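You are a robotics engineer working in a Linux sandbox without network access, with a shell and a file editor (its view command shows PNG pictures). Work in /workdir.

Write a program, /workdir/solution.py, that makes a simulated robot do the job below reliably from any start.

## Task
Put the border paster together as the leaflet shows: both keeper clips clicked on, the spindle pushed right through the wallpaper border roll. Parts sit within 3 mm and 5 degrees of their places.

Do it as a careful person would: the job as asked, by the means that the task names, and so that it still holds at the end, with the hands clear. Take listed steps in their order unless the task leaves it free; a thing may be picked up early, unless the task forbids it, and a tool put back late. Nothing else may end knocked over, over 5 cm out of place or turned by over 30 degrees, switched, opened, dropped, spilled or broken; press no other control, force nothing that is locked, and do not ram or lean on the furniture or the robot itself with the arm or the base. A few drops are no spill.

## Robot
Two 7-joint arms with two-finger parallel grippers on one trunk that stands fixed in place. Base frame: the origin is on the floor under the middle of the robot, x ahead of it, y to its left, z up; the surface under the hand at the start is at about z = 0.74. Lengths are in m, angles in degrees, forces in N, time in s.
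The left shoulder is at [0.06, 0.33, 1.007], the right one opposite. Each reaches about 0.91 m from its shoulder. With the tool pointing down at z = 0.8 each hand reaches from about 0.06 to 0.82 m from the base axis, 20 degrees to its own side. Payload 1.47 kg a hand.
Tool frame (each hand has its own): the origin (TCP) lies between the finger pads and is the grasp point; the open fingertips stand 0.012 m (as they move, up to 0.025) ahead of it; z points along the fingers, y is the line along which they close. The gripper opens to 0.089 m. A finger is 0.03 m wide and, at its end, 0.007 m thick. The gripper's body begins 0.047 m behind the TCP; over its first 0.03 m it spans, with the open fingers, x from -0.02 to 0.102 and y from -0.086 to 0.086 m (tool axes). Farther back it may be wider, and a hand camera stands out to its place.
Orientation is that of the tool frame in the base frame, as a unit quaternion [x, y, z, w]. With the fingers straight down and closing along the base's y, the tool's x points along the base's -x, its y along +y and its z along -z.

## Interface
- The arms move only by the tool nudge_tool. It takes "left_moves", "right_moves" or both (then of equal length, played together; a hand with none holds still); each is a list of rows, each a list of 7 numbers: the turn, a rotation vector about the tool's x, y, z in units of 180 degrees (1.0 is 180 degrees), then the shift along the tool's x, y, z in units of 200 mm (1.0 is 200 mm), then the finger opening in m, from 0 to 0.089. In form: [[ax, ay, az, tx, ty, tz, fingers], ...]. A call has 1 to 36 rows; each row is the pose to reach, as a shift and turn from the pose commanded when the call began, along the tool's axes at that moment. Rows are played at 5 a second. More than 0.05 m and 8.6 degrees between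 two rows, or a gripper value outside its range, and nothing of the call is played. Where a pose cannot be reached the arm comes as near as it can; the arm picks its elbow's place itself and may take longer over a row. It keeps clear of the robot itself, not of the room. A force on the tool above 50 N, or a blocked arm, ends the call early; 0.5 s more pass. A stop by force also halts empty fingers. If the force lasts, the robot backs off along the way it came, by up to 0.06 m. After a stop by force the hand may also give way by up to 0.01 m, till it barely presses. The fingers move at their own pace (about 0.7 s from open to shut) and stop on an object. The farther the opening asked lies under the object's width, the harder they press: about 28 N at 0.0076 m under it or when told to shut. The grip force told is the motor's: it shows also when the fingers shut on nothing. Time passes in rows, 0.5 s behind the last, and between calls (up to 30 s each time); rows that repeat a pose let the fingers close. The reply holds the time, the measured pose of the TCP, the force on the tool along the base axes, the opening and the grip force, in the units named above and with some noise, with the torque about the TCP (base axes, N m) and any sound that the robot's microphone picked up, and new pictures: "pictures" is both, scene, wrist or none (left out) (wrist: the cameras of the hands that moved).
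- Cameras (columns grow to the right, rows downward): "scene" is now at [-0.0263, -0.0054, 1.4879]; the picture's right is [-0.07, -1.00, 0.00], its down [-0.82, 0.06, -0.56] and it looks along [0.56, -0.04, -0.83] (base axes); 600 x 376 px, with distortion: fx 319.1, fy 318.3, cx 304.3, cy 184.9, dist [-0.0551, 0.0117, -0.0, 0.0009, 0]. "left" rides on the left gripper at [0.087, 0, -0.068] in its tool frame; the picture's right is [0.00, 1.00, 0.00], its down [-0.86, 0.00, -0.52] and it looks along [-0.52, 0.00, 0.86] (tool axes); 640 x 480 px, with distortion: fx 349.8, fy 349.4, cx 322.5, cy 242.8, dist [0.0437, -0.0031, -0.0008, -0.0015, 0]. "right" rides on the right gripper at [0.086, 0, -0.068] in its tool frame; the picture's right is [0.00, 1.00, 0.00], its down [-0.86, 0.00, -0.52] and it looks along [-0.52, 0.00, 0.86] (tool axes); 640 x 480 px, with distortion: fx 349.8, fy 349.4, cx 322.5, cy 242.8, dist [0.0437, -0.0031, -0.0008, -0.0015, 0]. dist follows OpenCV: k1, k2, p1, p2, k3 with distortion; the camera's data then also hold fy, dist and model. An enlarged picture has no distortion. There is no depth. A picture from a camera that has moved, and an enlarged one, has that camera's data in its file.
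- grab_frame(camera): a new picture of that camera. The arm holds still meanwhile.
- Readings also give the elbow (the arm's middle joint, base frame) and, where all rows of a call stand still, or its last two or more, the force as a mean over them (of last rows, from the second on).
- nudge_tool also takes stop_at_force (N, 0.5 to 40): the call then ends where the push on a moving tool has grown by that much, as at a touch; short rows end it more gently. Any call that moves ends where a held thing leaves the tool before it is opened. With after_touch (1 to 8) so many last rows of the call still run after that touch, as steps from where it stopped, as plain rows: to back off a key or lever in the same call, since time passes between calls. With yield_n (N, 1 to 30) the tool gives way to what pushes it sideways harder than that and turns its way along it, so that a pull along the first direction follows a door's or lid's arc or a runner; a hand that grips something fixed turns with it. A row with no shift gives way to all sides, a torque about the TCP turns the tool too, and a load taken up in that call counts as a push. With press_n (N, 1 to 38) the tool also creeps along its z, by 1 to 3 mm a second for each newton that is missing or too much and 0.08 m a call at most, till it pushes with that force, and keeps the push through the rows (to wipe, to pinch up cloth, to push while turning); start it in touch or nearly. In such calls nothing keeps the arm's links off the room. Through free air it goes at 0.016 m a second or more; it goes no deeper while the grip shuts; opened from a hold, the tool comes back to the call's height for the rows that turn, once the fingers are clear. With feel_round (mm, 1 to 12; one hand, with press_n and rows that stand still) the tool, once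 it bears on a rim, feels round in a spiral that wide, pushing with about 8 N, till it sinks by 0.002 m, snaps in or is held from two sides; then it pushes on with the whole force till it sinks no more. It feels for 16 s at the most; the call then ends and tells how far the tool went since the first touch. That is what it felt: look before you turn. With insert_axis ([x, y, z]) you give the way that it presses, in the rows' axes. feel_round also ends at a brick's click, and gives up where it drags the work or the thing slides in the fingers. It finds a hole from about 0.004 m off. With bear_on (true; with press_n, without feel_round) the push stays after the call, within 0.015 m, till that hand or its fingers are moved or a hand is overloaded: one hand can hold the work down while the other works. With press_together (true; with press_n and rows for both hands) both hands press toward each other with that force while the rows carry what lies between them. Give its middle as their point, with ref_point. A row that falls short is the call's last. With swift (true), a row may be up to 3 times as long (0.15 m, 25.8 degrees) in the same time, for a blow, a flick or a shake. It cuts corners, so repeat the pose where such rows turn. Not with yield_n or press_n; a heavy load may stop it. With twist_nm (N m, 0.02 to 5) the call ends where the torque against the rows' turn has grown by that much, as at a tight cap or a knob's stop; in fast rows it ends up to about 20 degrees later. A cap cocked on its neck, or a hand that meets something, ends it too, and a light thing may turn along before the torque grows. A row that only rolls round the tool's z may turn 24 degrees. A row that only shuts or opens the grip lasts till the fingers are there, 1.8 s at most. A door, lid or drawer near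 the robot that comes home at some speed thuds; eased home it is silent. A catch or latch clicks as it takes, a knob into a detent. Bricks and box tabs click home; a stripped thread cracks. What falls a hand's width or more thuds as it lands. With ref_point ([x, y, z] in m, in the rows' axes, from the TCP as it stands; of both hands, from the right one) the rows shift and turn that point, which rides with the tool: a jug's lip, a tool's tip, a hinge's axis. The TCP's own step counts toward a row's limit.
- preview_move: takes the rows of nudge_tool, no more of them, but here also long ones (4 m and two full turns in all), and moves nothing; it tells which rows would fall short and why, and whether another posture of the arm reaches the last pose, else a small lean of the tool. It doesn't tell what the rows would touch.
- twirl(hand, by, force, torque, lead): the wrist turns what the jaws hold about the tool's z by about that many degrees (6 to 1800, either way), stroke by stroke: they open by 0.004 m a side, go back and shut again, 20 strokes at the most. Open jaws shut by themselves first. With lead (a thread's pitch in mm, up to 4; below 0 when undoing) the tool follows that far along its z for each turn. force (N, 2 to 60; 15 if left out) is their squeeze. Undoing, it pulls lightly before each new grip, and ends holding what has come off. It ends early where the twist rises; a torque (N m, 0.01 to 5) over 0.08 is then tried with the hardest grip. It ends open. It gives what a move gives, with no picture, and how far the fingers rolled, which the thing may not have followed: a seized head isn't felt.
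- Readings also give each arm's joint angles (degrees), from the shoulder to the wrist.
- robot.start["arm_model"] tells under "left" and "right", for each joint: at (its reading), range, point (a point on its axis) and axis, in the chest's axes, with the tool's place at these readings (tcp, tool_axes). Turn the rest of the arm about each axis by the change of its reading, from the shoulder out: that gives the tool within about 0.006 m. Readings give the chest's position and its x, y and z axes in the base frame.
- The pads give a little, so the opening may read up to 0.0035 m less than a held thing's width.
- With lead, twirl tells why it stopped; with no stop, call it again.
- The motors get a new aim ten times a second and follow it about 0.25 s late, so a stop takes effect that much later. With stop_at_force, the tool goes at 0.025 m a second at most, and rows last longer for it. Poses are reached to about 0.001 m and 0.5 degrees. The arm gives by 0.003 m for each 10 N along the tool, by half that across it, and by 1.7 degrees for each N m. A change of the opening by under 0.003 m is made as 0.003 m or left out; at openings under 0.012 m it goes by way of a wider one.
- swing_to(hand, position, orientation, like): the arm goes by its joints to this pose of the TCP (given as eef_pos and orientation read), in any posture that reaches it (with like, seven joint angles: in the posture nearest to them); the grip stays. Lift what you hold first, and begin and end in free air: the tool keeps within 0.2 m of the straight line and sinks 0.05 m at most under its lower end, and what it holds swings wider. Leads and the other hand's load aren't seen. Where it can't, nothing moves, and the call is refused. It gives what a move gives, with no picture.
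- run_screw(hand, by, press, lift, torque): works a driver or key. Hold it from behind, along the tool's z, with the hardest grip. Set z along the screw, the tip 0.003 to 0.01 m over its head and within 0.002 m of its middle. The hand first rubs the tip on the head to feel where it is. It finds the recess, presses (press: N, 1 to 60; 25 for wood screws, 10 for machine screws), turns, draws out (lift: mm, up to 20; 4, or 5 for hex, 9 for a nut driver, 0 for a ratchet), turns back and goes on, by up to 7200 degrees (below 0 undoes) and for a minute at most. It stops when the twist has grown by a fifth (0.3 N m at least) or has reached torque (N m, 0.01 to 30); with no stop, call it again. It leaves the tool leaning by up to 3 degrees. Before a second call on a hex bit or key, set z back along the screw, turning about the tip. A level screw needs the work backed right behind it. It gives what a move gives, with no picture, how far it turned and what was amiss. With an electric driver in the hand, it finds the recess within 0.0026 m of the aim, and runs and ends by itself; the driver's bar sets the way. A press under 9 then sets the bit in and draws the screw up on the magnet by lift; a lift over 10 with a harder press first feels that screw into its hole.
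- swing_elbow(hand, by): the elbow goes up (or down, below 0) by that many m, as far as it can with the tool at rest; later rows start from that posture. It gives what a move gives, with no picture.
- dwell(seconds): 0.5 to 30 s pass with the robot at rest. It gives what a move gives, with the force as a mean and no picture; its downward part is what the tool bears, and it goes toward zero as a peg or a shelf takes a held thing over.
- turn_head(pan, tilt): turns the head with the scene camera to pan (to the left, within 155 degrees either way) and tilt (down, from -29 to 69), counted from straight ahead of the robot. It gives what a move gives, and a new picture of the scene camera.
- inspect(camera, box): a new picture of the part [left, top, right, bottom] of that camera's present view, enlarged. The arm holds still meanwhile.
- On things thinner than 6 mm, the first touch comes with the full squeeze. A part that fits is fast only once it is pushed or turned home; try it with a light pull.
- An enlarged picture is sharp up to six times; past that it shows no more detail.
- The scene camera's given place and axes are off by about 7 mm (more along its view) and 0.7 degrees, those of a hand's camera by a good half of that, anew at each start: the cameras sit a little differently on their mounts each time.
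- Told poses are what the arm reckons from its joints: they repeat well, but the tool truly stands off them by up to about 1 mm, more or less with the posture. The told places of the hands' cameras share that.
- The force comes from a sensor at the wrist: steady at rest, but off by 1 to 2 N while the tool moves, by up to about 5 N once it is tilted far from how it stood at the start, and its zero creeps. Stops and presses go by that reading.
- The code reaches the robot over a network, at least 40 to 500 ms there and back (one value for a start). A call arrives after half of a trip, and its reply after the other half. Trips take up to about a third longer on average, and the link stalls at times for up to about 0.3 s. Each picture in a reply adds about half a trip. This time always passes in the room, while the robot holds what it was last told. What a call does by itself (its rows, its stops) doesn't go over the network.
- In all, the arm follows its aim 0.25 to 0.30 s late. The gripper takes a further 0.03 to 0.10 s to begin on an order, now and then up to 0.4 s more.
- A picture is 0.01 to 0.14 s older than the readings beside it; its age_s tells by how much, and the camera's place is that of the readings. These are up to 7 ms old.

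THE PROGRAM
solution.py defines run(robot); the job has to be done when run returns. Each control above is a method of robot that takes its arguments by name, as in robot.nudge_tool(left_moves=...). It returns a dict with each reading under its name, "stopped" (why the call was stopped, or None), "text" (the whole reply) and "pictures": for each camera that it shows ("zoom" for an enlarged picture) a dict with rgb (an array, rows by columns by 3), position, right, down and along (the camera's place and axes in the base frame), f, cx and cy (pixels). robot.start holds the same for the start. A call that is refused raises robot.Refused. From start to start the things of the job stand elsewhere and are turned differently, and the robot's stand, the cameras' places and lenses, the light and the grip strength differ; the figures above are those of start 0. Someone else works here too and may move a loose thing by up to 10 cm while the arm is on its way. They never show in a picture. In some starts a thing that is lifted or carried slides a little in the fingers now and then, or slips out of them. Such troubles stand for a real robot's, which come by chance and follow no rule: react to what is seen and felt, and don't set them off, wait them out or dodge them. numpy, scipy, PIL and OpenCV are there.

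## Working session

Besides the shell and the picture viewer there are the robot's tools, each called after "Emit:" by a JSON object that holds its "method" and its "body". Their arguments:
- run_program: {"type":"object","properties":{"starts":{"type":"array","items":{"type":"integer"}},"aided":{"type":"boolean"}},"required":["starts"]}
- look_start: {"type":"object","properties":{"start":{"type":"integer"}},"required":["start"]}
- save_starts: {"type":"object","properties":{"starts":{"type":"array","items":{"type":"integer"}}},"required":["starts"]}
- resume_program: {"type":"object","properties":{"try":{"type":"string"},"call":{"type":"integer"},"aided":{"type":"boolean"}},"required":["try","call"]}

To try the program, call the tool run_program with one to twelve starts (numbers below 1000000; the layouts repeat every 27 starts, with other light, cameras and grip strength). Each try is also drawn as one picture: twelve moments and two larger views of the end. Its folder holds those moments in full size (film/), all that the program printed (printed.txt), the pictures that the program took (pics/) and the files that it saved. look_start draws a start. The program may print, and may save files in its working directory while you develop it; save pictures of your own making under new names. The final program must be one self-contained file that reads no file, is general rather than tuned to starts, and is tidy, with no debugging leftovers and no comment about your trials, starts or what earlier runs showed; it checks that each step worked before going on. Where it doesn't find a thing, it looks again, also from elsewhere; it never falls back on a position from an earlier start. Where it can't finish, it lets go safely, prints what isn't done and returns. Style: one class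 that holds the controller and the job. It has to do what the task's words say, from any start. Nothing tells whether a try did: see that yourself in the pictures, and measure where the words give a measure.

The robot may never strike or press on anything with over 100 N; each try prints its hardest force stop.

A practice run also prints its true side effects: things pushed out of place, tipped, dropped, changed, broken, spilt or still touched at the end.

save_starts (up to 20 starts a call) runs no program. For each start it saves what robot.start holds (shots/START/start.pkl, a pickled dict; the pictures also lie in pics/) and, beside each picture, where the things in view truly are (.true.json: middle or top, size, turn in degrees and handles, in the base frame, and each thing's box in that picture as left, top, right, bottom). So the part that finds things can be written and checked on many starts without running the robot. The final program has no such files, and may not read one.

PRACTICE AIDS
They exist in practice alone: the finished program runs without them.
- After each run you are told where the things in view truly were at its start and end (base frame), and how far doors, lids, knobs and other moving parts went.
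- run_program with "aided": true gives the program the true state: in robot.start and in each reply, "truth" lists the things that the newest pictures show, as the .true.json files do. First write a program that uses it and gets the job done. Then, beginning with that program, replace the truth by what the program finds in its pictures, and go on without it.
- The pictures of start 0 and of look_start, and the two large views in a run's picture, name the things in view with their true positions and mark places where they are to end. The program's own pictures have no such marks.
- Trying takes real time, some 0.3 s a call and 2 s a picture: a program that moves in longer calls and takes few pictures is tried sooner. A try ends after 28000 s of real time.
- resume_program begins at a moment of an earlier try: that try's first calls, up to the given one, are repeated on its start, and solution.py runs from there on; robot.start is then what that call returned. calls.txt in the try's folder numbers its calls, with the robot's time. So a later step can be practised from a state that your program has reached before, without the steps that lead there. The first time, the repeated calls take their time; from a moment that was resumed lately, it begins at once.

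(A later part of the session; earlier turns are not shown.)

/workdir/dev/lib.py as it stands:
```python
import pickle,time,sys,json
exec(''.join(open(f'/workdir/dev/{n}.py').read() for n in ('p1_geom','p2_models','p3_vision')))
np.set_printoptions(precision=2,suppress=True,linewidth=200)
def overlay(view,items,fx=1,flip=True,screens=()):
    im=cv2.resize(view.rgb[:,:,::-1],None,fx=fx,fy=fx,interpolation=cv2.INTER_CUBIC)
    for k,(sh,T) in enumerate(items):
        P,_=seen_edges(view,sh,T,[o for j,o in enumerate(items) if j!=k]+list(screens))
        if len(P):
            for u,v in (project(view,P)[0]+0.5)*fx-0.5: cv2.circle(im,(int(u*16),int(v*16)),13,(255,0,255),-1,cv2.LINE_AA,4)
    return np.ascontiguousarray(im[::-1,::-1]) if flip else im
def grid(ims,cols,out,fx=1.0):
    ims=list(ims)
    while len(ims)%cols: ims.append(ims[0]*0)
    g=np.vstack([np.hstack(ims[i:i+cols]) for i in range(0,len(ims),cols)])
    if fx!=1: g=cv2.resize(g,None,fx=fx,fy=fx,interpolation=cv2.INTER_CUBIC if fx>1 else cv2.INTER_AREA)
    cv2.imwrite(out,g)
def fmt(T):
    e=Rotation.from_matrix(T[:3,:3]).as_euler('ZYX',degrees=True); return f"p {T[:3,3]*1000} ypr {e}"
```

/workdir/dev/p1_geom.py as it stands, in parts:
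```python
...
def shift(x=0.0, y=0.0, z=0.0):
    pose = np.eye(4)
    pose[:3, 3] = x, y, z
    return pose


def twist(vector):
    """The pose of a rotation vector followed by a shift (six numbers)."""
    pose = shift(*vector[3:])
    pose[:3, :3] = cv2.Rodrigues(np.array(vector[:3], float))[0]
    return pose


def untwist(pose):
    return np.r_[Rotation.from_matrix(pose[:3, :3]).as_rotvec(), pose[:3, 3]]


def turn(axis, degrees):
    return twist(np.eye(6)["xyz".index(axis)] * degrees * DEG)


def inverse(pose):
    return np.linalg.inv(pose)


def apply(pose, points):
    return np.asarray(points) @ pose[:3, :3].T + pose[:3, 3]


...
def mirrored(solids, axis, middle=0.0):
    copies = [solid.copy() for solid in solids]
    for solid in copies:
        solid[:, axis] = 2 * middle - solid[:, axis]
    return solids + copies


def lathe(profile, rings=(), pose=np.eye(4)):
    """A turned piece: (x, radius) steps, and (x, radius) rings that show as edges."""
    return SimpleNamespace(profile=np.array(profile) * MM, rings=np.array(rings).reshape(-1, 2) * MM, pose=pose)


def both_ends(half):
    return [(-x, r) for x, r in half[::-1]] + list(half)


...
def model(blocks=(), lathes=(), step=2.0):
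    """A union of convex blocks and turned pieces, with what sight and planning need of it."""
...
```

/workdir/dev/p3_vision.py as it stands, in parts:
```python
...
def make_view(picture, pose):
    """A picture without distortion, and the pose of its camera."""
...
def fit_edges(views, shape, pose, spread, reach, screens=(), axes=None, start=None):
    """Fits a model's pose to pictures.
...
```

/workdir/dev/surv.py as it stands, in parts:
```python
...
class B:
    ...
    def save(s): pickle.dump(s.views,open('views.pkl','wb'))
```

```bash
cd /workdir; cat > dev/p2_models.py <<'E'
# The frame's axes: x across to the spindle knob's side, y to the back, z up from the table.
WALL_X, TOWER_Y, WIPER_Y, ROD_Y, ROLL_Y = 78.0, -34.9, -82.8, 16.2, 68.0
FLOOR_Z, SLOT_Z, POST_Z, WIPER_Z, ROD_Z, HOLE_Z = 7.0, 35.1, 93.1, 45.1, 55.5, 45.0
REST_NOTCHES = (-95.0, -25.0, 35.0, 95.0)
REST_AXLE_Z = 32.0


def upright(xs, front, back, foot, top, bevel_front=0.0, bevel_back=0.0):
    return bar(xs, [(front, foot), (back, foot), (back, top - bevel_back), (back - bevel_back, top),
                    (front + bevel_front, top), (front, top - bevel_front)])


def frame_model():
    xs, low, high, end = (72.05, 83.9), 65.2, 71.1, 104.8
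    side = [upright(xs, -end, WIPER_Y - 3, 0, low, 0, 1.5),
            upright(xs, WIPER_Y - 3, WIPER_Y + 3, 0, WIPER_Z),
            upright(xs, WIPER_Y + 3, TOWER_Y - 27.9, 0, low, 1.5),
            upright(xs, TOWER_Y - 27.9, TOWER_Y - 12.55, 0, POST_Z, 0, 1.5),
            upright(xs, TOWER_Y - 12.55, TOWER_Y + 12.55, 0, SLOT_Z),
            upright(xs, TOWER_Y + 12.55, TOWER_Y + 27.9, 0, POST_Z, 1.5),
            upright(xs, TOWER_Y + 27.9, ROD_Y - 4.5, 0, high, 0, 1.2),
            upright(xs, ROD_Y - 4.5, ROD_Y + 4.5, 0, ROD_Z),
            upright(xs, ROD_Y + 4.5, end, 0, high, 1.2),
            box((36.1, 47.9), (ROLL_Y - 28, ROLL_Y + 28), (FLOOR_Z, 17.3)),
            upright((ROLL_Y - 12, ROLL_Y + 12), 54.5, 58.4, FLOOR_Z, 33, 3)[:, [1, 0, 2]],
            upright((TOWER_Y - 12, TOWER_Y + 12), 66, 71.1, FLOOR_Z, 14.1, 2.7)[:, [1, 0, 2]]]
    side += mirrored([upright((36.1, 47.9), ROLL_Y + 28, ROLL_Y + 32.8, FLOOR_Z, 45.4, 2.8)], 1, ROLL_Y)
    side += mirrored([upright((30, 59.9), TOWER_Y + 28.6, TOWER_Y + 33.7, FLOOR_Z, 14.1, 2.6)], 1, TOWER_Y)
    pins = [lathe([(0, 2.5), (8.7, 2.5), (9.9, 1.5)], [(9.9, 1.5)], shift(x * MM, y * MM, POST_Z * MM) @ turn("y", -90))
            for x in (-WALL_X, WALL_X) for y in (TOWER_Y - 20.5, TOWER_Y + 20.5)]
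    mouths = lathe([], [(xs[1], 6.5), (-xs[0], 6.5)], shift(0, ROLL_Y * MM, HOLE_Z * MM))
    return model(mirrored(side, 0) + [box((-xs[0], xs[0]), (-end, end), (0, FLOOR_Z))], pins + [mouths], 3.0)


def block_model(height):
    top, foot, seat = height / 2 - 0.2, 0.2 - height / 2, height / 2 - 13.7
    half = [upright((-6.5, 6.5), 4.45, 11.9, foot, top, 1.3)]
    half += mirrored([upright((6.5, 9.35), 4.45, 15.85, foot, top, 1.3)], 0)
    return model(mirrored(half, 1) + [box((-9.35, 9.35), (-4.45, 4.45), (foot, seat))], step=1.0)


def trough_model():
    zs = (-16.4, 16.4)
    long_wall = np.array([(side * x, y, z) for side in (-1, 1) for x, y in ((65.2, 25.2), (62.7, 27.7)) for z in zs])
    return model(mirrored([long_wall], 1) + mirrored([box((62.6, 65.2), (-25.2, 25.2), zs)], 0)
                 + [box((-62.6, 62.6), (-25.2, 25.2), (zs[0], -14))])


def roller_model(radius):
    half = [(60, radius), (60, 9.5), (68, 5), (68, 3.9), (90.3, 3.9), (91, 3.3)]
    return model(lathes=[lathe(both_ends(half), both_ends([(60, radius), (68, 5), (91, 3.3)]))])


def rest_model():
    ends = [-114.8] + [y + side for y in REST_NOTCHES for side in (-4.6, 4.6)] + [114.8]
    rail = [box((73, 82.9), ys, (0, 27.8 if index % 2 else 35.7)) for index, ys in enumerate(zip(ends, ends[1:]))]
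    return model(mirrored(rail, 0) + mirrored([box((-73, 73), (55.2, 74.9), (0, 5.8))], 1), step=3.0)


def make_models():
    holes = [lathe([], [(x, 3.0) for x in (-5.8, 5.8)], shift(y=y * MM) @ turn("y", -90)) for y in (-20.5, 20.5)]
    blade = [(-7, -9.8), (7, -9.8), (7, 1.8), (1, 9.8), (-1, 9.8), (-7, 1.8)]
    roll_rings = both_ends([(41, 26.5), (46, 26.5), (53, 26.5), (53, 8)])
    rod = both_ends([(68.5, 6.9), (71, 4.5), (71, 3.9), (88.3, 3.9), (89, 3.3)])
    spindle = [(-101, 1.5), (-96, 3.9), (79, 3.9), (79, 11), (100, 11), (101, 10)]
    return {"frame": frame_model(),
            "trough": trough_model(),
            "white block": block_model(24),
            "blue block": block_model(33.5),
            "paste roller": roller_model(21.8),
            "press roller": roller_model(12),
            "clip": model([box((-8.92, 8.92), (-27.85, 27.85), (-5.8, 5.8))], holes, 1.0),
            "wiper": model([bar((-70.5, 70.5), blade)] + mirrored([box((70.5, 88.7), (-2.4, 2.4), (-9.8, 1.8))], 0)),
            "rod": model(lathes=[lathe(rod, both_ends([(71, 4.5), (89, 3.3)]))]),
            "roll": model(lathes=[lathe([(-53, 26.5), (53, 26.5)], roll_rings)]),
            "spindle": model(lathes=[lathe(spindle, [(-101, 1.5), (79, 11), (101, 10)])]),
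            "rest": rest_model(),
            "pot": model(lathes=[lathe([(-15, 20), (15, 20)], [(-15, 20), (15, 20)], turn("y", -90))]),
            "leaflet": model([apply(turn("x", -30), box((-212, 212), (0, 3), (0, 305)))], step=6.0)}


E
cat > dev/t7.py <<'E'
exec(open('dev/lib.py').read())
M=make_models()
V=pickle.load(open('tmp/v67.pkl','rb'))
W=[make_view(v,v['Tc']) for v in V]
T0=shift(0.4793,-0.030,0.7407)@turn('z',-89.7)
MOUNT=np.eye(4);MOUNT[:3,:3]=Rotation.from_matrix(np.array([[0,1,0],[-0.8558,0,-0.5173],[-0.5173,0,0.8558]]).T).as_matrix();MOUNT[:3,3]=[0.0865,0,-0.068]
obs=[]
for i,v in enumerate(V):
    if 'dist' in v and v['tag'][:3] in('fra','all'):
        g=[W[j] for j in range(i,min(i+6,52)) if V[j]['Tc'] is v['Tc'] or (V[j]['Tc']==v['Tc']).all()] or [W[i]]
        f=fit_edges(g,M['frame'],T0,[1*DEG]*3+[3*MM]*3,3*MM)
        if f.count>700 and f.share>0.55: obs.append((v,inverse(v['Tc'])@f.pose,f)); print(i,v['tag'],v['hand'],round(f.share,2),f.count,f.doubt/([DEG]*3+[MM]*3))
U=np.array([DEG]*3+[MM]*3)
for mode in('cam','tool','mix'):
  for h in HANDS:
    O=[o for o in obs if o[0]['hand']==h]
    def base(v):
        if mode=='cam': return v['T']@inverse(MOUNT)
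        if mode=='tool': return v['tool']
        return at(v['T']@inverse(MOUNT),v['tool'][:3,3])
    def res(x):
        F=shift(*x[6:9])@turn('z',x[9]/DEG); out=[]
        for v,C,f in O:
            B=base(v); true=F@inverse(C)@inverse(MOUNT@twist(x[:6]))
            e=np.r_[untwist(true@inverse(B))[:3],true[:3,3]-B[:3,3]]; out.append(e/U)
        return np.array(out)
    r=least_squares(lambda x:(res(x)/([0.07]*3+[0.4]*3)).ravel(),np.r_[np.zeros(6),T0[:3,3],-89.7*DEG],x_scale=1e-3)
    print(mode,h,'mount',r.x[:6]/U,'F',r.x[6:9]*1000,round(r.x[9]/DEG,2),'rms',res(r.x).std(0))
    if mode=='mix': print(res(r.x)); np.save(f'tmp/mount_{h}.npy',MOUNT@twist(r.x[:6]))
E
python3 dev/t7.py
```

```text
0 frame 0 50 right 0.84 3992 [0.04 0.04 0.03 0.08 0.04 0.08]
6 frame 0 88 right 0.81 3666 [0.09 0.05 0.02 0.05 0.07 0.13]
12 frame -45 50 right 0.83 2562 [0.07 0.06 0.04 0.1  0.11 0.15]
14 frame -90 50 right 0.83 4046 [0.04 0.04 0.02 0.05 0.08 0.1 ]
20 frame 180 50 right 0.84 4024 [0.04 0.04 0.02 0.06 0.08 0.1 ]
26 frame 180 88 right 0.79 3642 [0.09 0.05 0.02 0.05 0.07 0.13]
32 frame 135 50 right 0.8 2445 [0.08 0.07 0.05 0.09 0.11 0.15]
34 frame 90 50 right 0.82 3798 [0.04 0.04 0.03 0.04 0.1  0.1 ]
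40 frame 0 50 left 0.83 1211 [0.13 0.11 0.06 0.19 0.12 0.21]
41 frame 0 88 left 0.81 1282 [0.23 0.12 0.05 0.11 0.18 0.3 ]
42 frame 45 50 left 0.83 1302 [0.11 0.1  0.06 0.15 0.16 0.24]
43 frame 90 50 left 0.86 3718 [0.04 0.04 0.02 0.04 0.09 0.09]
49 frame 180 88 left 0.78 1282 [0.23 0.12 0.05 0.11 0.19 0.29]
50 frame -135 50 left 0.87 1219 [0.12 0.11 0.07 0.14 0.18 0.23]
51 frame -90 50 left 0.86 1168 [0.12 0.1  0.07 0.11 0.25 0.25]
58 all 90 45 right 0.74 930 [0.21 0.24 0.16 0.31 1.35 0.52]
70 all -10 88 right 0.64 1419 [0.16 0.13 0.07 0.2  0.16 0.33]
76 all -10 50 right 0.65 1259 [0.16 0.13 0.08 0.44 0.15 0.3 ]
88 all 80 45 right 0.75 1217 [0.13 0.14 0.08 0.35 0.48 0.36]
120 all -78 50 left 0.85 994 [0.16 0.17 0.12 0.22 1.05 0.47]
cam left mount [-0.29 -0.41  0.36 -1.71  0.01  2.45] F [478.71 -30.25 740.62] -89.61 rms [0.08 0.08 0.05 0.33 0.31 0.39]
cam right mount [ 0.19 -0.02  0.2  -0.84  5.03 -4.8 ] F [479.02 -30.18 740.6 ] -89.63 rms [0.05 0.09 0.02 0.32 0.27 0.3 ]
tool left mount [-0.3  -0.39  0.36 -1.61 -0.47  2.95] F [478.6  -29.52 739.85] -89.62 rms [0.08 0.1  0.06 0.38 0.26 0.36]
tool right mount [ 0.19  0.01  0.2  -0.8   4.83 -4.62] F [478.85 -29.49 740.4 ] -89.63 rms [0.07 0.09 0.04 0.34 0.28 0.33]
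mix left mount [-0.29 -0.4   0.35 -1.63 -0.45  2.94] F [478.62 -29.52 739.85] -89.6 rms [0.08 0.08 0.05 0.41 0.28 0.36]
[[ 0.16 -0.13 -0.02 -0.07 -0.26  0.33]
 [ 0.35 -0.02  0.04  0.44  0.43 -0.48]
 [ 0.11 -0.17  0.    0.1  -0.17  0.44]
 [ 0.15 -0.11  0.05 -0.1   0.1   0.15]
 [ 0.08 -0.   -0.02  0.45 -0.35  0.44]
 [ 0.23 -0.06 -0.04 -0.62 -0.17 -0.34]
 [ 0.13  0.03 -0.09  0.4   0.02 -0.3 ]
 [ 0.15  0.08 -0.07 -0.6   0.41 -0.25]]
mix right mount [ 0.19 -0.02  0.2  -0.77  4.83 -4.62] F [478.84 -29.49 740.41] -89.62 rms [0.05 0.09 0.02 0.33 0.29 0.33]
[[ 0.03  0.05 -0.   -0.15 -0.09 -0.19]
 [ 0.01  0.07 -0.03  0.17 -0.11 -0.06]
 [ 0.02  0.06  0.02 -0.16  0.07 -0.11]
 [-0.06  0.04  0.01 -0.19  0.29 -0.39]
 [-0.02  0.07  0.01  0.09  0.05 -0.22]
 [ 0.08  0.27 -0.01  0.44 -0.15  0.05]
 [-0.02  0.1   0.   -0.09  0.18 -0.12]
 [ 0.03  0.14 -0.    0.47  0.09 -0.07]
 [-0.12 -0.12 -0.02 -0.84  0.58  0.95]
 [-0.05  0.03  0.01  0.19  0.03 -0.22]
 [ 0.02  0.05  0.06  0.16 -0.33  0.11]
 [ 0.01  0.08  0.02 -0.08 -0.61  0.27]]
```

```bash
cd /workdir; ls; ls dev tmp runs; cat dev/p1_geom.py
```

```text
dev
pics
runs
shots
solution.py
start0
tmp
dev:
ba.py
ba2.py
dims.py
lib.py
lst.py
mini.py
mont.py
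p1_geom.py
p2_models.py
p3_vision.py
rect.py
show.py
surv.py
t1.py
t2.py
t3.py
t4.py
t5.py
t6.py
t7.py

runs:
002_start0
003_start0
004_start0
005_start0
006_start0
007_start0

tmp:
a.png
b.png
leaf0.png
leaf1.png
leaf2.png
m0.png
m1.png
m2.png
m3.png
mount_left.npy
mount_right.npy
v6.pkl
v67.pkl
"""Assembles the border paster as its leaflet shows.

Every part is a small solid model. Parts are found by colour and measured by
fitting the model's edges to pictures of the hand cameras. Just above its place
a carried part and the frame are measured in the same picture, and the part is
then lowered under force watch.

Poses are 4x4 matrices in metres; the models are written down in millimetres.
"""
import itertools
from types import SimpleNamespace

import cv2
import numpy as np
from scipy.optimize import least_squares
from scipy.spatial import ConvexHull
from scipy.spatial.transform import Rotation

MM = 0.001
DEG = np.pi / 180
HANDS = ("left", "right")


# ---------------------------------------------------------------- poses

def shift(x=0.0, y=0.0, z=0.0):
    pose = np.eye(4)
    pose[:3, 3] = x, y, z
    return pose


def twist(vector):
    """The pose of a rotation vector followed by a shift (six numbers)."""
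    pose = shift(*vector[3:])
    pose[:3, :3] = cv2.Rodrigues(np.array(vector[:3], float))[0]
    return pose


def untwist(pose):
    return np.r_[Rotation.from_matrix(pose[:3, :3]).as_rotvec(), pose[:3, 3]]


def turn(axis, degrees):
    return twist(np.eye(6)["xyz".index(axis)] * degrees * DEG)


def inverse(pose):
    return np.linalg.inv(pose)


def apply(pose, points):
    return np.asarray(points) @ pose[:3, :3].T + pose[:3, 3]


def unit(vectors):
    return vectors / (np.linalg.norm(vectors, axis=-1, keepdims=True) + 1e-12)


def heading(vector):
    return np.arctan2(vector[1], vector[0]) / DEG


def angle(first, second):
    return np.arccos(np.clip(unit(first) @ unit(second), -1, 1)) / DEG


def at(pose, point):
    """The pose's axes, set at another point."""
    moved = pose.copy()
    moved[:3, 3] = point
    return moved


# ---------------------------------------------------------------- solid models

def box(xs, ys, zs):
    return np.array(list(itertools.product(xs, ys, zs)), float)


def bar(xs, profile):
    """A convex (y, z) profile drawn out along x."""
    return np.array([(x, y, z) for x in xs for y, z in profile], float)


def mirrored(solids, axis, middle=0.0):
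    copies = [solid.copy() for solid in solids]
    for solid in copies:
        solid[:, axis] = 2 * middle - solid[:, axis]
    return solids + copies


def lathe(profile, rings=(), pose=np.eye(4)):
    """A turned piece: (x, radius) steps, and (x, radius) rings that show as edges."""
    return SimpleNamespace(profile=np.array(profile) * MM, rings=np.array(rings).reshape(-1, 2) * MM, pose=pose)


def both_ends(half):
    return [(-x, r) for x, r in half[::-1]] + list(half)


def circle(x, radius, count):
    phase = np.arange(count) * 2 * np.pi / count
    return np.c_[np.full(count, x), radius * np.cos(phase), radius * np.sin(phase)]


def along(start, end, step):
    count = max(1, int(np.linalg.norm(end - start) / step))
    return start + np.outer((np.arange(count) + 0.5) / count, end - start)


def depth_in(shape, points):
    """How far each point lies inside the model (below zero: outside)."""
    heights = points @ shape.planes[:, :3].T + shape.planes[:, 3]
    return -np.maximum.reduceat(heights, shape.firsts, axis=1).min(axis=1)


def sharp_edges(hull, step):
    """Yields points on the hull's edges with their direction and the two faces' normals."""
    for face, neighbours in enumerate(hull.neighbors):
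        for other in neighbours[neighbours > face]:
            first, second = hull.equations[face, :3], hull.equations[other, :3]
            if first @ second < 0.94:
                start, end = hull.points[np.intersect1d(hull.simplices[face], hull.simplices[other])]
                for point in along(start, end, step):
                    yield point, unit(end - start), first, second


def skin_points(hull, step):
    points = []
    for a, b, c in hull.points[hull.simplices]:
        count = int(max(np.linalg.norm(b - a), np.linalg.norm(c - a), np.linalg.norm(c - b)) / step) + 1
        u, v = np.mgrid[:count + 1, :count + 1].reshape(2, -1) / count
        points.append((a + np.outer(u, b - a) + np.outer(v, c - a))[u + v <= 1.0001])
    return np.vstack(points)


def model(blocks=(), lathes=(), step=2.0):
    """A union of convex blocks and turned pieces, with what sight and planning need of it."""
    step *= MM
    hulls = [ConvexHull(block * MM) for block in blocks]
    edges = [edge for hull in hulls for edge in sharp_edges(hull, step)]
    for piece in lathes:
        for (x0, r0), (x1, r1) in zip(piece.profile, piece.profile[1:]):
            if x1 > x0:
                hulls.append(ConvexHull(apply(piece.pose, np.vstack([circle(x0, r0, 16), circle(x1, r1, 16)]))))
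    planes = [np.unique(hull.equations.round(7), axis=0) for hull in hulls]
    shape = SimpleNamespace(solids=[hull.points for hull in hulls], planes=np.vstack(planes), lathes=lathes, step=step,
                            firsts=np.cumsum([0] + [len(rows) for rows in planes[:-1]]))
    points, ways = [], []
    if edges:
        point, way, first, second = map(np.array, zip(*edges))
        free = np.ones(len(point), bool)
        for a, b in ((first, second), (second, first)):
            on_face = unit(a * np.sum(a * b, axis=1, keepdims=True) - b)
            free &= depth_in(shape, point + (0.1 * a + 0.2 * on_face) * MM) < 0
        points.append(point[free])
        ways.append(way[free])
    for piece in lathes:
        for x, radius in piece.rings:
            ring = circle(x, radius, max(12, int(2 * np.pi * radius / step)))
            points.append(apply(piece.pose, ring))
            ways.append(unit(np.cross([1, 0, 0], ring)) @ piece.pose[:3, :3].T)
    shape.edge_points, shape.edge_ways = np.vstack(points), np.vstack(ways)
    skin = np.vstack([skin_points(hull, 2 * MM if step < 4 * MM else step) for hull in hulls])
    shape.skin = skin[np.unique((skin / (3 * MM)).round(), axis=0, return_index=True)[1]]
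    shape.corners = np.vstack(shape.solids)
    shape.radius = np.linalg.norm(shape.corners, axis=1).max()
    return shape
```

```bash
cd /workdir; cat dev/p2_models.py; cat dev/p3_vision.py
```

```text
# The frame's axes: x across to the spindle knob's side, y to the back, z up from the table.
WALL_X, TOWER_Y, WIPER_Y, ROD_Y, ROLL_Y = 78.0, -34.9, -82.8, 16.2, 68.0
FLOOR_Z, SLOT_Z, POST_Z, WIPER_Z, ROD_Z, HOLE_Z = 7.0, 35.1, 93.1, 45.1, 55.5, 45.0
REST_NOTCHES = (-95.0, -25.0, 35.0, 95.0)
REST_AXLE_Z = 32.0


def upright(xs, front, back, foot, top, bevel_front=0.0, bevel_back=0.0):
    return bar(xs, [(front, foot), (back, foot), (back, top - bevel_back), (back - bevel_back, top),
                    (front + bevel_front, top), (front, top - bevel_front)])


def frame_model():
    xs, low, high, end = (72.05, 83.9), 65.2, 71.1, 104.8
    side = [upright(xs, -end, WIPER_Y - 3, 0, low, 0, 1.5),
            upright(xs, WIPER_Y - 3, WIPER_Y + 3, 0, WIPER_Z),
            upright(xs, WIPER_Y + 3, TOWER_Y - 27.9, 0, low, 1.5),
            upright(xs, TOWER_Y - 27.9, TOWER_Y - 12.55, 0, POST_Z, 0, 1.5),
            upright(xs, TOWER_Y - 12.55, TOWER_Y + 12.55, 0, SLOT_Z),
            upright(xs, TOWER_Y + 12.55, TOWER_Y + 27.9, 0, POST_Z, 1.5),
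            upright(xs, TOWER_Y + 27.9, ROD_Y - 4.5, 0, high, 0, 1.2),
            upright(xs, ROD_Y - 4.5, ROD_Y + 4.5, 0, ROD_Z),
            upright(xs, ROD_Y + 4.5, end, 0, high, 1.2),
            box((36.1, 47.9), (ROLL_Y - 28, ROLL_Y + 28), (FLOOR_Z, 17.3)),
            upright((ROLL_Y - 12, ROLL_Y + 12), 54.5, 58.4, FLOOR_Z, 33, 3)[:, [1, 0, 2]],
            upright((TOWER_Y - 12, TOWER_Y + 12), 66, 71.1, FLOOR_Z, 14.1, 2.7)[:, [1, 0, 2]]]
    side += mirrored([upright((36.1, 47.9), ROLL_Y + 28, ROLL_Y + 32.8, FLOOR_Z, 45.4, 2.8)], 1, ROLL_Y)
    side += mirrored([upright((30, 59.9), TOWER_Y + 28.6, TOWER_Y + 33.7, FLOOR_Z, 14.1, 2.6)], 1, TOWER_Y)
    pins = [lathe([(0, 2.5), (8.7, 2.5), (9.9, 1.5)], [(9.9, 1.5)], shift(x * MM, y * MM, POST_Z * MM) @ turn("y", -90))
            for x in (-WALL_X, WALL_X) for y in (TOWER_Y - 20.5, TOWER_Y + 20.5)]
    mouths = lathe([], [(xs[1], 6.5), (-xs[0], 6.5)], shift(0, ROLL_Y * MM, HOLE_Z * MM))
    return model(mirrored(side, 0) + [box((-xs[0], xs[0]), (-end, end), (0, FLOOR_Z))], pins + [mouths], 3.0)


def block_model(height):
    top, foot, seat = height / 2 - 0.2, 0.2 - height / 2, height / 2 - 13.7
    half = [upright((-6.5, 6.5), 4.45, 11.9, foot, top, 1.3)]
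    half += mirrored([upright((6.5, 9.35), 4.45, 15.85, foot, top, 1.3)], 0)
    return model(mirrored(half, 1) + [box((-9.35, 9.35), (-4.45, 4.45), (foot, seat))], step=1.0)


def trough_model():
    zs = (-16.4, 16.4)
    long_wall = np.array([(side * x, y, z) for side in (-1, 1) for x, y in ((65.2, 25.2), (62.7, 27.7)) for z in zs])
    return model(mirrored([long_wall], 1) + mirrored([box((62.6, 65.2), (-25.2, 25.2), zs)], 0)
                 + [box((-62.6, 62.6), (-25.2, 25.2), (zs[0], -14))])


def roller_model(radius):
    half = [(60, radius), (60, 9.5), (68, 5), (68, 3.9), (90.3, 3.9), (91, 3.3)]
    return model(lathes=[lathe(both_ends(half), both_ends([(60, radius), (68, 5), (91, 3.3)]))])


def rest_model():
    ends = [-114.8] + [y + side for y in REST_NOTCHES for side in (-4.6, 4.6)] + [114.8]
    rail = [box((73, 82.9), ys, (0, 27.8 if index % 2 else 35.7)) for index, ys in enumerate(zip(ends, ends[1:]))]
    return model(mirrored(rail, 0) + mirrored([box((-73, 73), (55.2, 74.9), (0, 5.8))], 1), step=3.0)


def make_models():
    holes = [lathe([], [(x, 3.0) for x in (-5.8, 5.8)], shift(y=y * MM) @ turn("y", -90)) for y in (-20.5, 20.5)]
    blade = [(-7, -9.8), (7, -9.8), (7, 1.8), (1, 9.8), (-1, 9.8), (-7, 1.8)]
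    roll_rings = both_ends([(41, 26.5), (46, 26.5), (53, 26.5), (53, 8)])
    rod = both_ends([(68.5, 6.9), (71, 4.5), (71, 3.9), (88.3, 3.9), (89, 3.3)])
    spindle = [(-101, 1.5), (-96, 3.9), (79, 3.9), (79, 11), (100, 11), (101, 10)]
    return {"frame": frame_model(),
            "trough": trough_model(),
            "white block": block_model(24),
            "blue block": block_model(33.5),
            "paste roller": roller_model(21.8),
            "press roller": roller_model(12),
            "clip": model([box((-8.92, 8.92), (-27.85, 27.85), (-5.8, 5.8))], holes, 1.0),
            "wiper": model([bar((-70.5, 70.5), blade)] + mirrored([box((70.5, 88.7), (-2.4, 2.4), (-9.8, 1.8))], 0)),
            "rod": model(lathes=[lathe(rod, both_ends([(71, 4.5), (89, 3.3)]))]),
            "roll": model(lathes=[lathe([(-53, 26.5), (53, 26.5)], roll_rings)]),
            "spindle": model(lathes=[lathe(spindle, [(-101, 1.5), (79, 11), (101, 10)])]),
            "rest": rest_model(),
            "pot": model(lathes=[lathe([(-15, 20), (15, 20)], [(-15, 20), (15, 20)], turn("y", -90))]),
            "leaflet": model([apply(turn("x", -30), box((-212, 212), (0, 3), (0, 305)))], step=6.0)}


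# ---------------------------------------------------------------- pictures

def make_view(picture, pose):
    """A picture without distortion, and the pose of its camera."""
    lens = np.array([[picture["f"], 0, picture["cx"]], [0, picture.get("fy", picture["f"]), picture["cy"]], [0, 0, 1]])
    rgb = np.ascontiguousarray(picture["rgb"])
    if "dist" in picture:
        rgb = cv2.undistort(rgb, lens, np.array(picture["dist"], float))
    return SimpleNamespace(rgb=rgb, lens=lens, pose=pose, screens=[], layers={})


def told_pose(picture):
    pose = shift(*picture["position"])
    pose[:3, :3] = Rotation.from_matrix(np.array([picture[key] for key in ("right", "down", "along")]).T).as_matrix()
    return pose


def project(view, points):
    """Pixels and depths of points."""
    local = (np.atleast_2d(points) - view.pose[:3, 3]) @ view.pose[:3, :3]
    depth = np.maximum(local[:, 2], 5 * MM)
    return local[:, :2] / depth[:, None] * view.lens.diagonal()[:2] + view.lens[:2, 2], depth


def rays(view, pixels):
    flat = (np.atleast_2d(pixels) - view.lens[:2, 2]) / view.lens.diagonal()[:2]
    return unit(np.c_[flat, np.ones(len(flat))]) @ view.pose[:3, :3].T


def on_level(view, pixels, height):
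    ray = rays(view, pixels)
    return view.pose[:3, 3] + ray * (height - view.pose[2, 3]) / np.minimum(ray[:, 2:], -0.05)


def in_picture(view, pixels, border):
    return np.all((pixels > border) & (pixels < np.array(view.rgb.shape[1::-1]) - 1 - border), axis=1)


def hidden(eye, points, shape, pose, margin=-0.15 * MM):
    """Which of the points the model hides from the eye."""
    local = inverse(pose)
    points, eye = apply(local, points), apply(local, eye)
    sight = unit(eye - points)
    near = np.linalg.norm(np.cross(sight, points), axis=1) < shape.radius + 5 * MM
    result = np.zeros(len(points), bool)
    if near.any():
        planes = shape.planes.astype(np.float32)
        height = points[near].astype(np.float32) @ planes[:, :3].T + planes[:, 3] - np.float32(margin)
        rate = (eye - points[near]).astype(np.float32) @ planes[:, :3].T
        rate[np.abs(rate) < 1e-9] = 1e-9
        crossing = -height / rate
        enter = np.maximum.reduceat(np.where(rate < 0, crossing, 0), shape.firsts, axis=1)
        leave = np.minimum.reduceat(np.where(rate > 0, crossing, 1), shape.firsts, axis=1)
        result[near] = (np.maximum(enter, 0) < np.minimum(leave, 1)).any(axis=1)
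    return result


def seen_edges(view, shape, pose, screens=()):
    """Points on the edges and outlines that the view should show, and their directions."""
    eye = view.pose[:3, 3]
    points, ways = [shape.edge_points], [shape.edge_ways]
    for piece in shape.lathes:
        local = apply(inverse(pose @ piece.pose), eye)
        for (x0, r0), (x1, r1) in zip(piece.profile, piece.profile[1:]):
            if x1 - x0 < 3 * MM:
                continue
            cosine = (r0 + (r1 - r0) / (x1 - x0) * (local[0] - x0)) / np.hypot(*local[1:])
            for side in (-1, 1) if abs(cosine) < 1 else ():
                phase = np.arctan2(local[2], local[1]) + side * np.arccos(cosine)
                ends = apply(piece.pose, [(x, r * np.cos(phase), r * np.sin(phase)) for x, r in ((x0, r0), (x1, r1))])
                points.append(along(*ends, shape.step))
                ways.append(np.tile(unit(ends[1] - ends[0]), (len(points[-1]), 1)))
    points, ways = apply(pose, np.vstack(points)), np.vstack(ways) @ pose[:3, :3].T
    keep = in_picture(view, project(view, points)[0], 5)
    keep &= np.linalg.norm(np.cross(unit(points - eye), ways), axis=1) > 0.2
    keep[keep] = ~hidden(eye, points[keep], shape, pose)
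    for other, other_pose in list(screens) + view.screens:
        keep[keep] = ~hidden(eye, points[keep], other, other_pose, 0.3 * MM)
    return points[keep], ways[keep]


def softened(view, blur):
    """The picture as lightness and two colour channels, blurred."""
    if blur not in view.layers:
        lab = cv2.cvtColor(view.rgb.astype(np.float32) / 255, cv2.COLOR_RGB2Lab)
        view.layers[blur] = cv2.GaussianBlur(lab * np.float32([1, 1.3, 1.3]), (0, 0), blur)
    return view.layers[blur]


def edge_matches(view, points, ways, reach):
    """Looks across each edge for the nearest clear step in the picture."""
    pixels, depth = project(view, points)
    tangent = unit(project(view, points + ways * 0.1 * MM)[0] - pixels)
    normal = tangent[:, ::-1] * [1, -1]
    size = np.median(depth) / view.lens[0, 0]
    span = max(2.5, reach / size)
    stride = 2 ** max(0, int(np.ceil(np.log2(span / 7))))
    offsets = np.arange(-int(span / stride) - 2, int(span / stride) + 3) * stride
    image = softened(view, 0.6 * stride)
    profile = 0
    for aside in (-1.5, 0, 1.5):
        spots = pixels[:, None] + normal[:, None] * offsets[:, None] + tangent[:, None] * aside * stride
        profile = profile + cv2.remap(image, spots.astype(np.float32), None, cv2.INTER_LINEAR,
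                                      borderMode=cv2.BORDER_REPLICATE) / 3
    slope = np.linalg.norm(profile[:, 2:] - profile[:, :-2], axis=2)
    before, middle, after = slope[:, :-2], slope[:, 1:-1], slope[:, 2:]
    place = offsets[2:-2] + stride * np.clip(0.5 * (before - after) / np.minimum(before - 2 * middle + after, -1e-6), -1, 1)
    merit = np.where((middle >= before) & (middle >= after), middle ** 2 / (middle ** 2 + 36), 0)
    best = np.argmax(merit * np.exp(-(place / span) ** 2), axis=1)
    rows = np.arange(len(points))
    found = pixels + normal * place[rows, best, None]
    # The edge found lies in a plane through the eye; a point's miss is its distance from that plane.
    across = unit(np.cross(rays(view, found), rays(view, found + tangent)))
    return SimpleNamespace(points=points, across=across, eye=np.tile(view.pose[:3, 3], (len(points), 1)),
                           weight=merit[rows, best], noise=np.full(len(points), np.hypot(0.12 * MM, 0.35 * size)))


def gather_matches(views, shape, pose, reach, screens=()):
    matches = []
    for view in views:
        points, ways = seen_edges(view, shape, pose, screens)
        if len(points):
            matches.append(edge_matches(view, points, ways, reach))
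    if not matches:
        return None
    return SimpleNamespace(**{key: np.concatenate([getattr(match, key) for match in matches])
                              for key in vars(matches[0])})


def fit_edges(views, shape, pose, spread, reach, screens=(), axes=None, start=None):
    """Fits a model's pose to pictures.

    spread tells how far the pose may be off: turns about and shifts along axes
    (those of the base, at the model, if none are given). The result's share is
    the part of the model's visible edges that the pictures bear out.
    """
    axes = shift(*pose[:3, 3]) if axes is None else axes
    body = inverse(axes) @ pose
    change = np.zeros(6) if start is None else untwist(inverse(axes) @ start @ inverse(body))
    prior = 1 / np.asarray(spread, float) ** 2
    reaches = [reach * 0.6 ** step for step in range(9) if reach * 0.6 ** step > 0.6 * MM] + [0.6 * MM] * 2
    for reach in reaches:
        pose = axes @ twist(change) @ body
        match = gather_matches(views, shape, pose, reach, screens)
        if match is None or len(match.points) < 10:
            return SimpleNamespace(pose=pose, share=0.0, count=0, doubt=np.asarray(spread))
        points = apply(inverse(axes @ twist(change)), match.points)
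        across, eye = match.across @ axes[:3, :3], apply(inverse(axes), match.eye)
        for width in (0.8, 0.6, 0.4, 0.3):
            moved = apply(twist(change), points)
            miss = np.sum((moved - eye) * across, axis=1)
            scale = np.maximum(match.noise * 1.5, reach * width)
            # Neighbouring points err together, so each counts for a fraction only.
            weight = 0.1 * match.weight / (1 + (miss / scale) ** 2) ** 2 / scale ** 2
            slopes = np.c_[np.cross(moved - change[3:], across), across]
            normal = slopes.T @ (slopes * weight[:, None]) + np.diag(prior)
            change = change - np.linalg.solve(normal, slopes.T @ (weight * miss) + prior * change)
    share = np.mean((np.abs(miss) < 2.5 * match.noise) & (match.weight > 0.15))
    return SimpleNamespace(pose=axes @ twist(change) @ body, share=share, count=len(miss),
                           doubt=np.sqrt(np.linalg.inv(normal).diagonal()))
```

```bash
cd /workdir; cat dev/lib.py; cat dev/surv.py; cat dev/t7.py
```

```text
import pickle,time,sys,json
exec(''.join(open(f'/workdir/dev/{n}.py').read() for n in ('p1_geom','p2_models','p3_vision')))
np.set_printoptions(precision=2,suppress=True,linewidth=200)
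def overlay(view,items,fx=1,flip=True,screens=()):
    im=cv2.resize(view.rgb[:,:,::-1],None,fx=fx,fy=fx,interpolation=cv2.INTER_CUBIC)
    for k,(sh,T) in enumerate(items):
        P,_=seen_edges(view,sh,T,[o for j,o in enumerate(items) if j!=k]+list(screens))
        if len(P):
            for u,v in (project(view,P)[0]+0.5)*fx-0.5: cv2.circle(im,(int(u*16),int(v*16)),13,(255,0,255),-1,cv2.LINE_AA,4)
    return np.ascontiguousarray(im[::-1,::-1]) if flip else im
def grid(ims,cols,out,fx=1.0):
    ims=list(ims)
    while len(ims)%cols: ims.append(ims[0]*0)
    g=np.vstack([np.hstack(ims[i:i+cols]) for i in range(0,len(ims),cols)])
    if fx!=1: g=cv2.resize(g,None,fx=fx,fy=fx,interpolation=cv2.INTER_CUBIC if fx>1 else cv2.INTER_AREA)
    cv2.imwrite(out,g)
def fmt(T):
    e=Rotation.from_matrix(T[:3,:3]).as_euler('ZYX',degrees=True); return f"p {T[:3,3]*1000} ypr {e}"
import numpy as np, cv2, pickle, time
from scipy.spatial.transform import Rotation as Rot
np.set_printoptions(precision=4,suppress=True,linewidth=200)
def rot(axis,d): return Rot.from_euler(axis,d,degrees=True).as_matrix()
def pose(R=np.eye(3),p=(0,0,0)):
    T=np.eye(4);T[:3,:3]=R;T[:3,3]=p;return T
DOWN=np.diag([-1.,1,-1])
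def chain(m,q):
    M=np.eye(4);P=[];A=[]
    for i in range(7):
        a=np.array(m['axis'][i]);a=a/np.linalg.norm(a);p=np.array(m['point'][i])+[0,0,1.007]
        P.append(M[:3,:3]@p+M[:3,3]);A.append(M[:3,:3]@a)
        R=cv2.Rodrigues(a*np.radians(q[i]-m['at'][i]))[0]
        M=M@pose(R,p-R@p)
    return M@pose(np.array(m['tool_axes']).T,np.array(m['tcp'])+[0,0,1.007]),np.array(P),np.array(A)
REST=np.array([0,10,0,115,0,75,0.])
def ik(m,T,q):
    q=np.array(q,float)
    for it in range(80):
        F,P,A=chain(m,q)
        e=np.r_[T[:3,3]-F[:3,3],0.3*Rot.from_matrix(T[:3,:3]@F[:3,:3].T).as_rotvec()]
        J=np.vstack([np.cross(A,F[:3,3]-P).T,0.3*A.T])
        Ji=J.T@np.linalg.inv(J@J.T+1e-4*np.eye(6))
        d=np.zeros(7);d[2]=-np.radians(q[2])
        s=Ji@e+(0.2*(np.eye(7)-Ji@J)@d if it<60 else 0)
        q+=np.degrees(s)*min(1,0.4/(np.abs(s).max()+1e-9))
    q[6]=(q[6]+180)%360-180
    return q,np.linalg.norm(e)
class B:
    def __init__(s,robot):
        s.r=robot; s.last=robot.start; s.g={h:0.089 for h in('left','right')}; s.views=[]; s.m=robot.start['arm_model']
    def T(s,h): return pose(Rot.from_quat(s.last[h+'_orientation']).as_matrix(),s.last[h+'_eef_pos'])
    def go(s,h,T,g=None,step=0.04,hold=1,**kw):
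        T0=s.T(h)
        if g is not None:s.g[h]=g
        D=np.linalg.inv(T0)@T; d=D[:3,3]; w=Rot.from_matrix(D[:3,:3]).as_rotvec()
        n=int(max(np.linalg.norm(d)/step,np.degrees(np.linalg.norm(w))/8))+1
        n=min(n,36-hold)
        rows=[list(w*k/n/np.pi)+list(d*k/n/0.2)+[s.g[h]] for k in list(range(1,n+1))+[n]*hold]
        s.last=s.r.nudge_tool(**{h+'_moves':rows},**kw)
        if s.last['stopped']: print('STOP',s.last['stopped'])
        return s.last
    def swing(s,h,T):
        q,e=ik(s.m[h],T,REST)
        if e>0.002 or abs(q[6])>170: print('no ik',q,e); return False
        try: s.last=s.r.swing_to(hand=h,position=list(T[:3,3]),orientation=list(Rot.from_matrix(T[:3,:3]).as_quat()),like=list(q))
        except s.r.Refused as ex: print('refused',ex); return False
        return True
    def move(s,h,T):
        q,e=ik(s.m[h],T,REST)
        if e>0.002 or abs(q[6])>168: print('no ik',q.round(),e); return False
        if abs(q[6]-s.last[h+'_joint angles'][6])>120 or abs(s.last[h+'_joint angles'][2])>50:
            A=s.T(h).copy();A[2,3]=max(A[2,3],1.0);s.go(h,A)
            A=T.copy();A[2,3]=max(A[2,3],1.0)
            if not s.swing(h,A): return False
        s.go(h,T,hold=2)
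        print(h,'ik',q.round(),'real',np.round(s.last[h+'_joint angles']),'err',((s.T(h)-T)[:3,3]*1000).round(1),s.last['time'])
        return True
    def viewpose(s,target,hd,el,dist,off=10):
        # target seen `off` degrees above the picture's middle; el: ray's angle under the level
        a=rot('z',hd)@np.array([np.cos(np.radians(el)),0,-np.sin(np.radians(el))])
        R=rot('z',hd)@rot('y',-(90-el+off-31.1))@DOWN
        return pose(R,np.array(target)-a*dist-R@[0.087,0,-0.068])
    def shot(s,h,tag,P=None,rad=None):
        if P is None:
            r=s.r.grab_frame(camera=h); c=r['pictures'][h]; s.cam=c
        else:
            c=s.cam; d=np.array(P)-c['position']; z=d@c['along']
            u=c['cx']+c['f']*(d@c['right'])/z; v=c['cy']+c['f']*(d@c['down'])/z; k=c['f']*rad/z
            box=[max(0,u-k*4/3),max(0,v-k),min(640,u+k*4/3),min(480,v+k)]
            if box[2]-box[0]<10 or box[3]-box[1]<10: return
            c=s.r.inspect(camera=h,box=[float(x) for x in box])['pictures']['zoom']
        s.views.append(dict(c,tag=tag,hand=h,tool=s.T(h),q=s.last[h+'_joint angles'],g=s.last[h+'_opening'],other=s.T('left' if h=='right' else 'right'),og=s.last[('left' if h=='right' else 'right')+'_opening']))
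    def save(s): pickle.dump(s.views,open('views.pkl','wb'))
exec(open('dev/lib.py').read())
M=make_models()
V=pickle.load(open('tmp/v67.pkl','rb'))
W=[make_view(v,v['Tc']) for v in V]
T0=shift(0.4793,-0.030,0.7407)@turn('z',-89.7)
MOUNT=np.eye(4);MOUNT[:3,:3]=Rotation.from_matrix(np.array([[0,1,0],[-0.8558,0,-0.5173],[-0.5173,0,0.8558]]).T).as_matrix();MOUNT[:3,3]=[0.0865,0,-0.068]
obs=[]
for i,v in enumerate(V):
    if 'dist' in v and v['tag'][:3] in('fra','all'):
        g=[W[j] for j in range(i,min(i+6,52)) if V[j]['Tc'] is v['Tc'] or (V[j]['Tc']==v['Tc']).all()] or [W[i]]
        f=fit_edges(g,M['frame'],T0,[1*DEG]*3+[3*MM]*3,3*MM)
        if f.count>700 and f.share>0.55: obs.append((v,inverse(v['Tc'])@f.pose,f)); print(i,v['tag'],v['hand'],round(f.share,2),f.count,f.doubt/([DEG]*3+[MM]*3))
U=np.array([DEG]*3+[MM]*3)
for mode in('cam','tool','mix'):
  for h in HANDS:
    O=[o for o in obs if o[0]['hand']==h]
    def base(v):
        if mode=='cam': return v['T']@inverse(MOUNT)
        if mode=='tool': return v['tool']
        return at(v['T']@inverse(MOUNT),v['tool'][:3,3])
    def res(x):
        F=shift(*x[6:9])@turn('z',x[9]/DEG); out=[]
        for v,C,f in O:
            B=base(v); true=F@inverse(C)@inverse(MOUNT@twist(x[:6]))
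            e=np.r_[untwist(true@inverse(B))[:3],true[:3,3]-B[:3,3]]; out.append(e/U)
        return np.array(out)
    r=least_squares(lambda x:(res(x)/([0.07]*3+[0.4]*3)).ravel(),np.r_[np.zeros(6),T0[:3,3],-89.7*DEG],x_scale=1e-3)
    print(mode,h,'mount',r.x[:6]/U,'F',r.x[6:9]*1000,round(r.x[9]/DEG,2),'rms',res(r.x).std(0))
    if mode=='mix': print(res(r.x)); np.save(f'tmp/mount_{h}.npy',MOUNT@twist(r.x[:6]))
```

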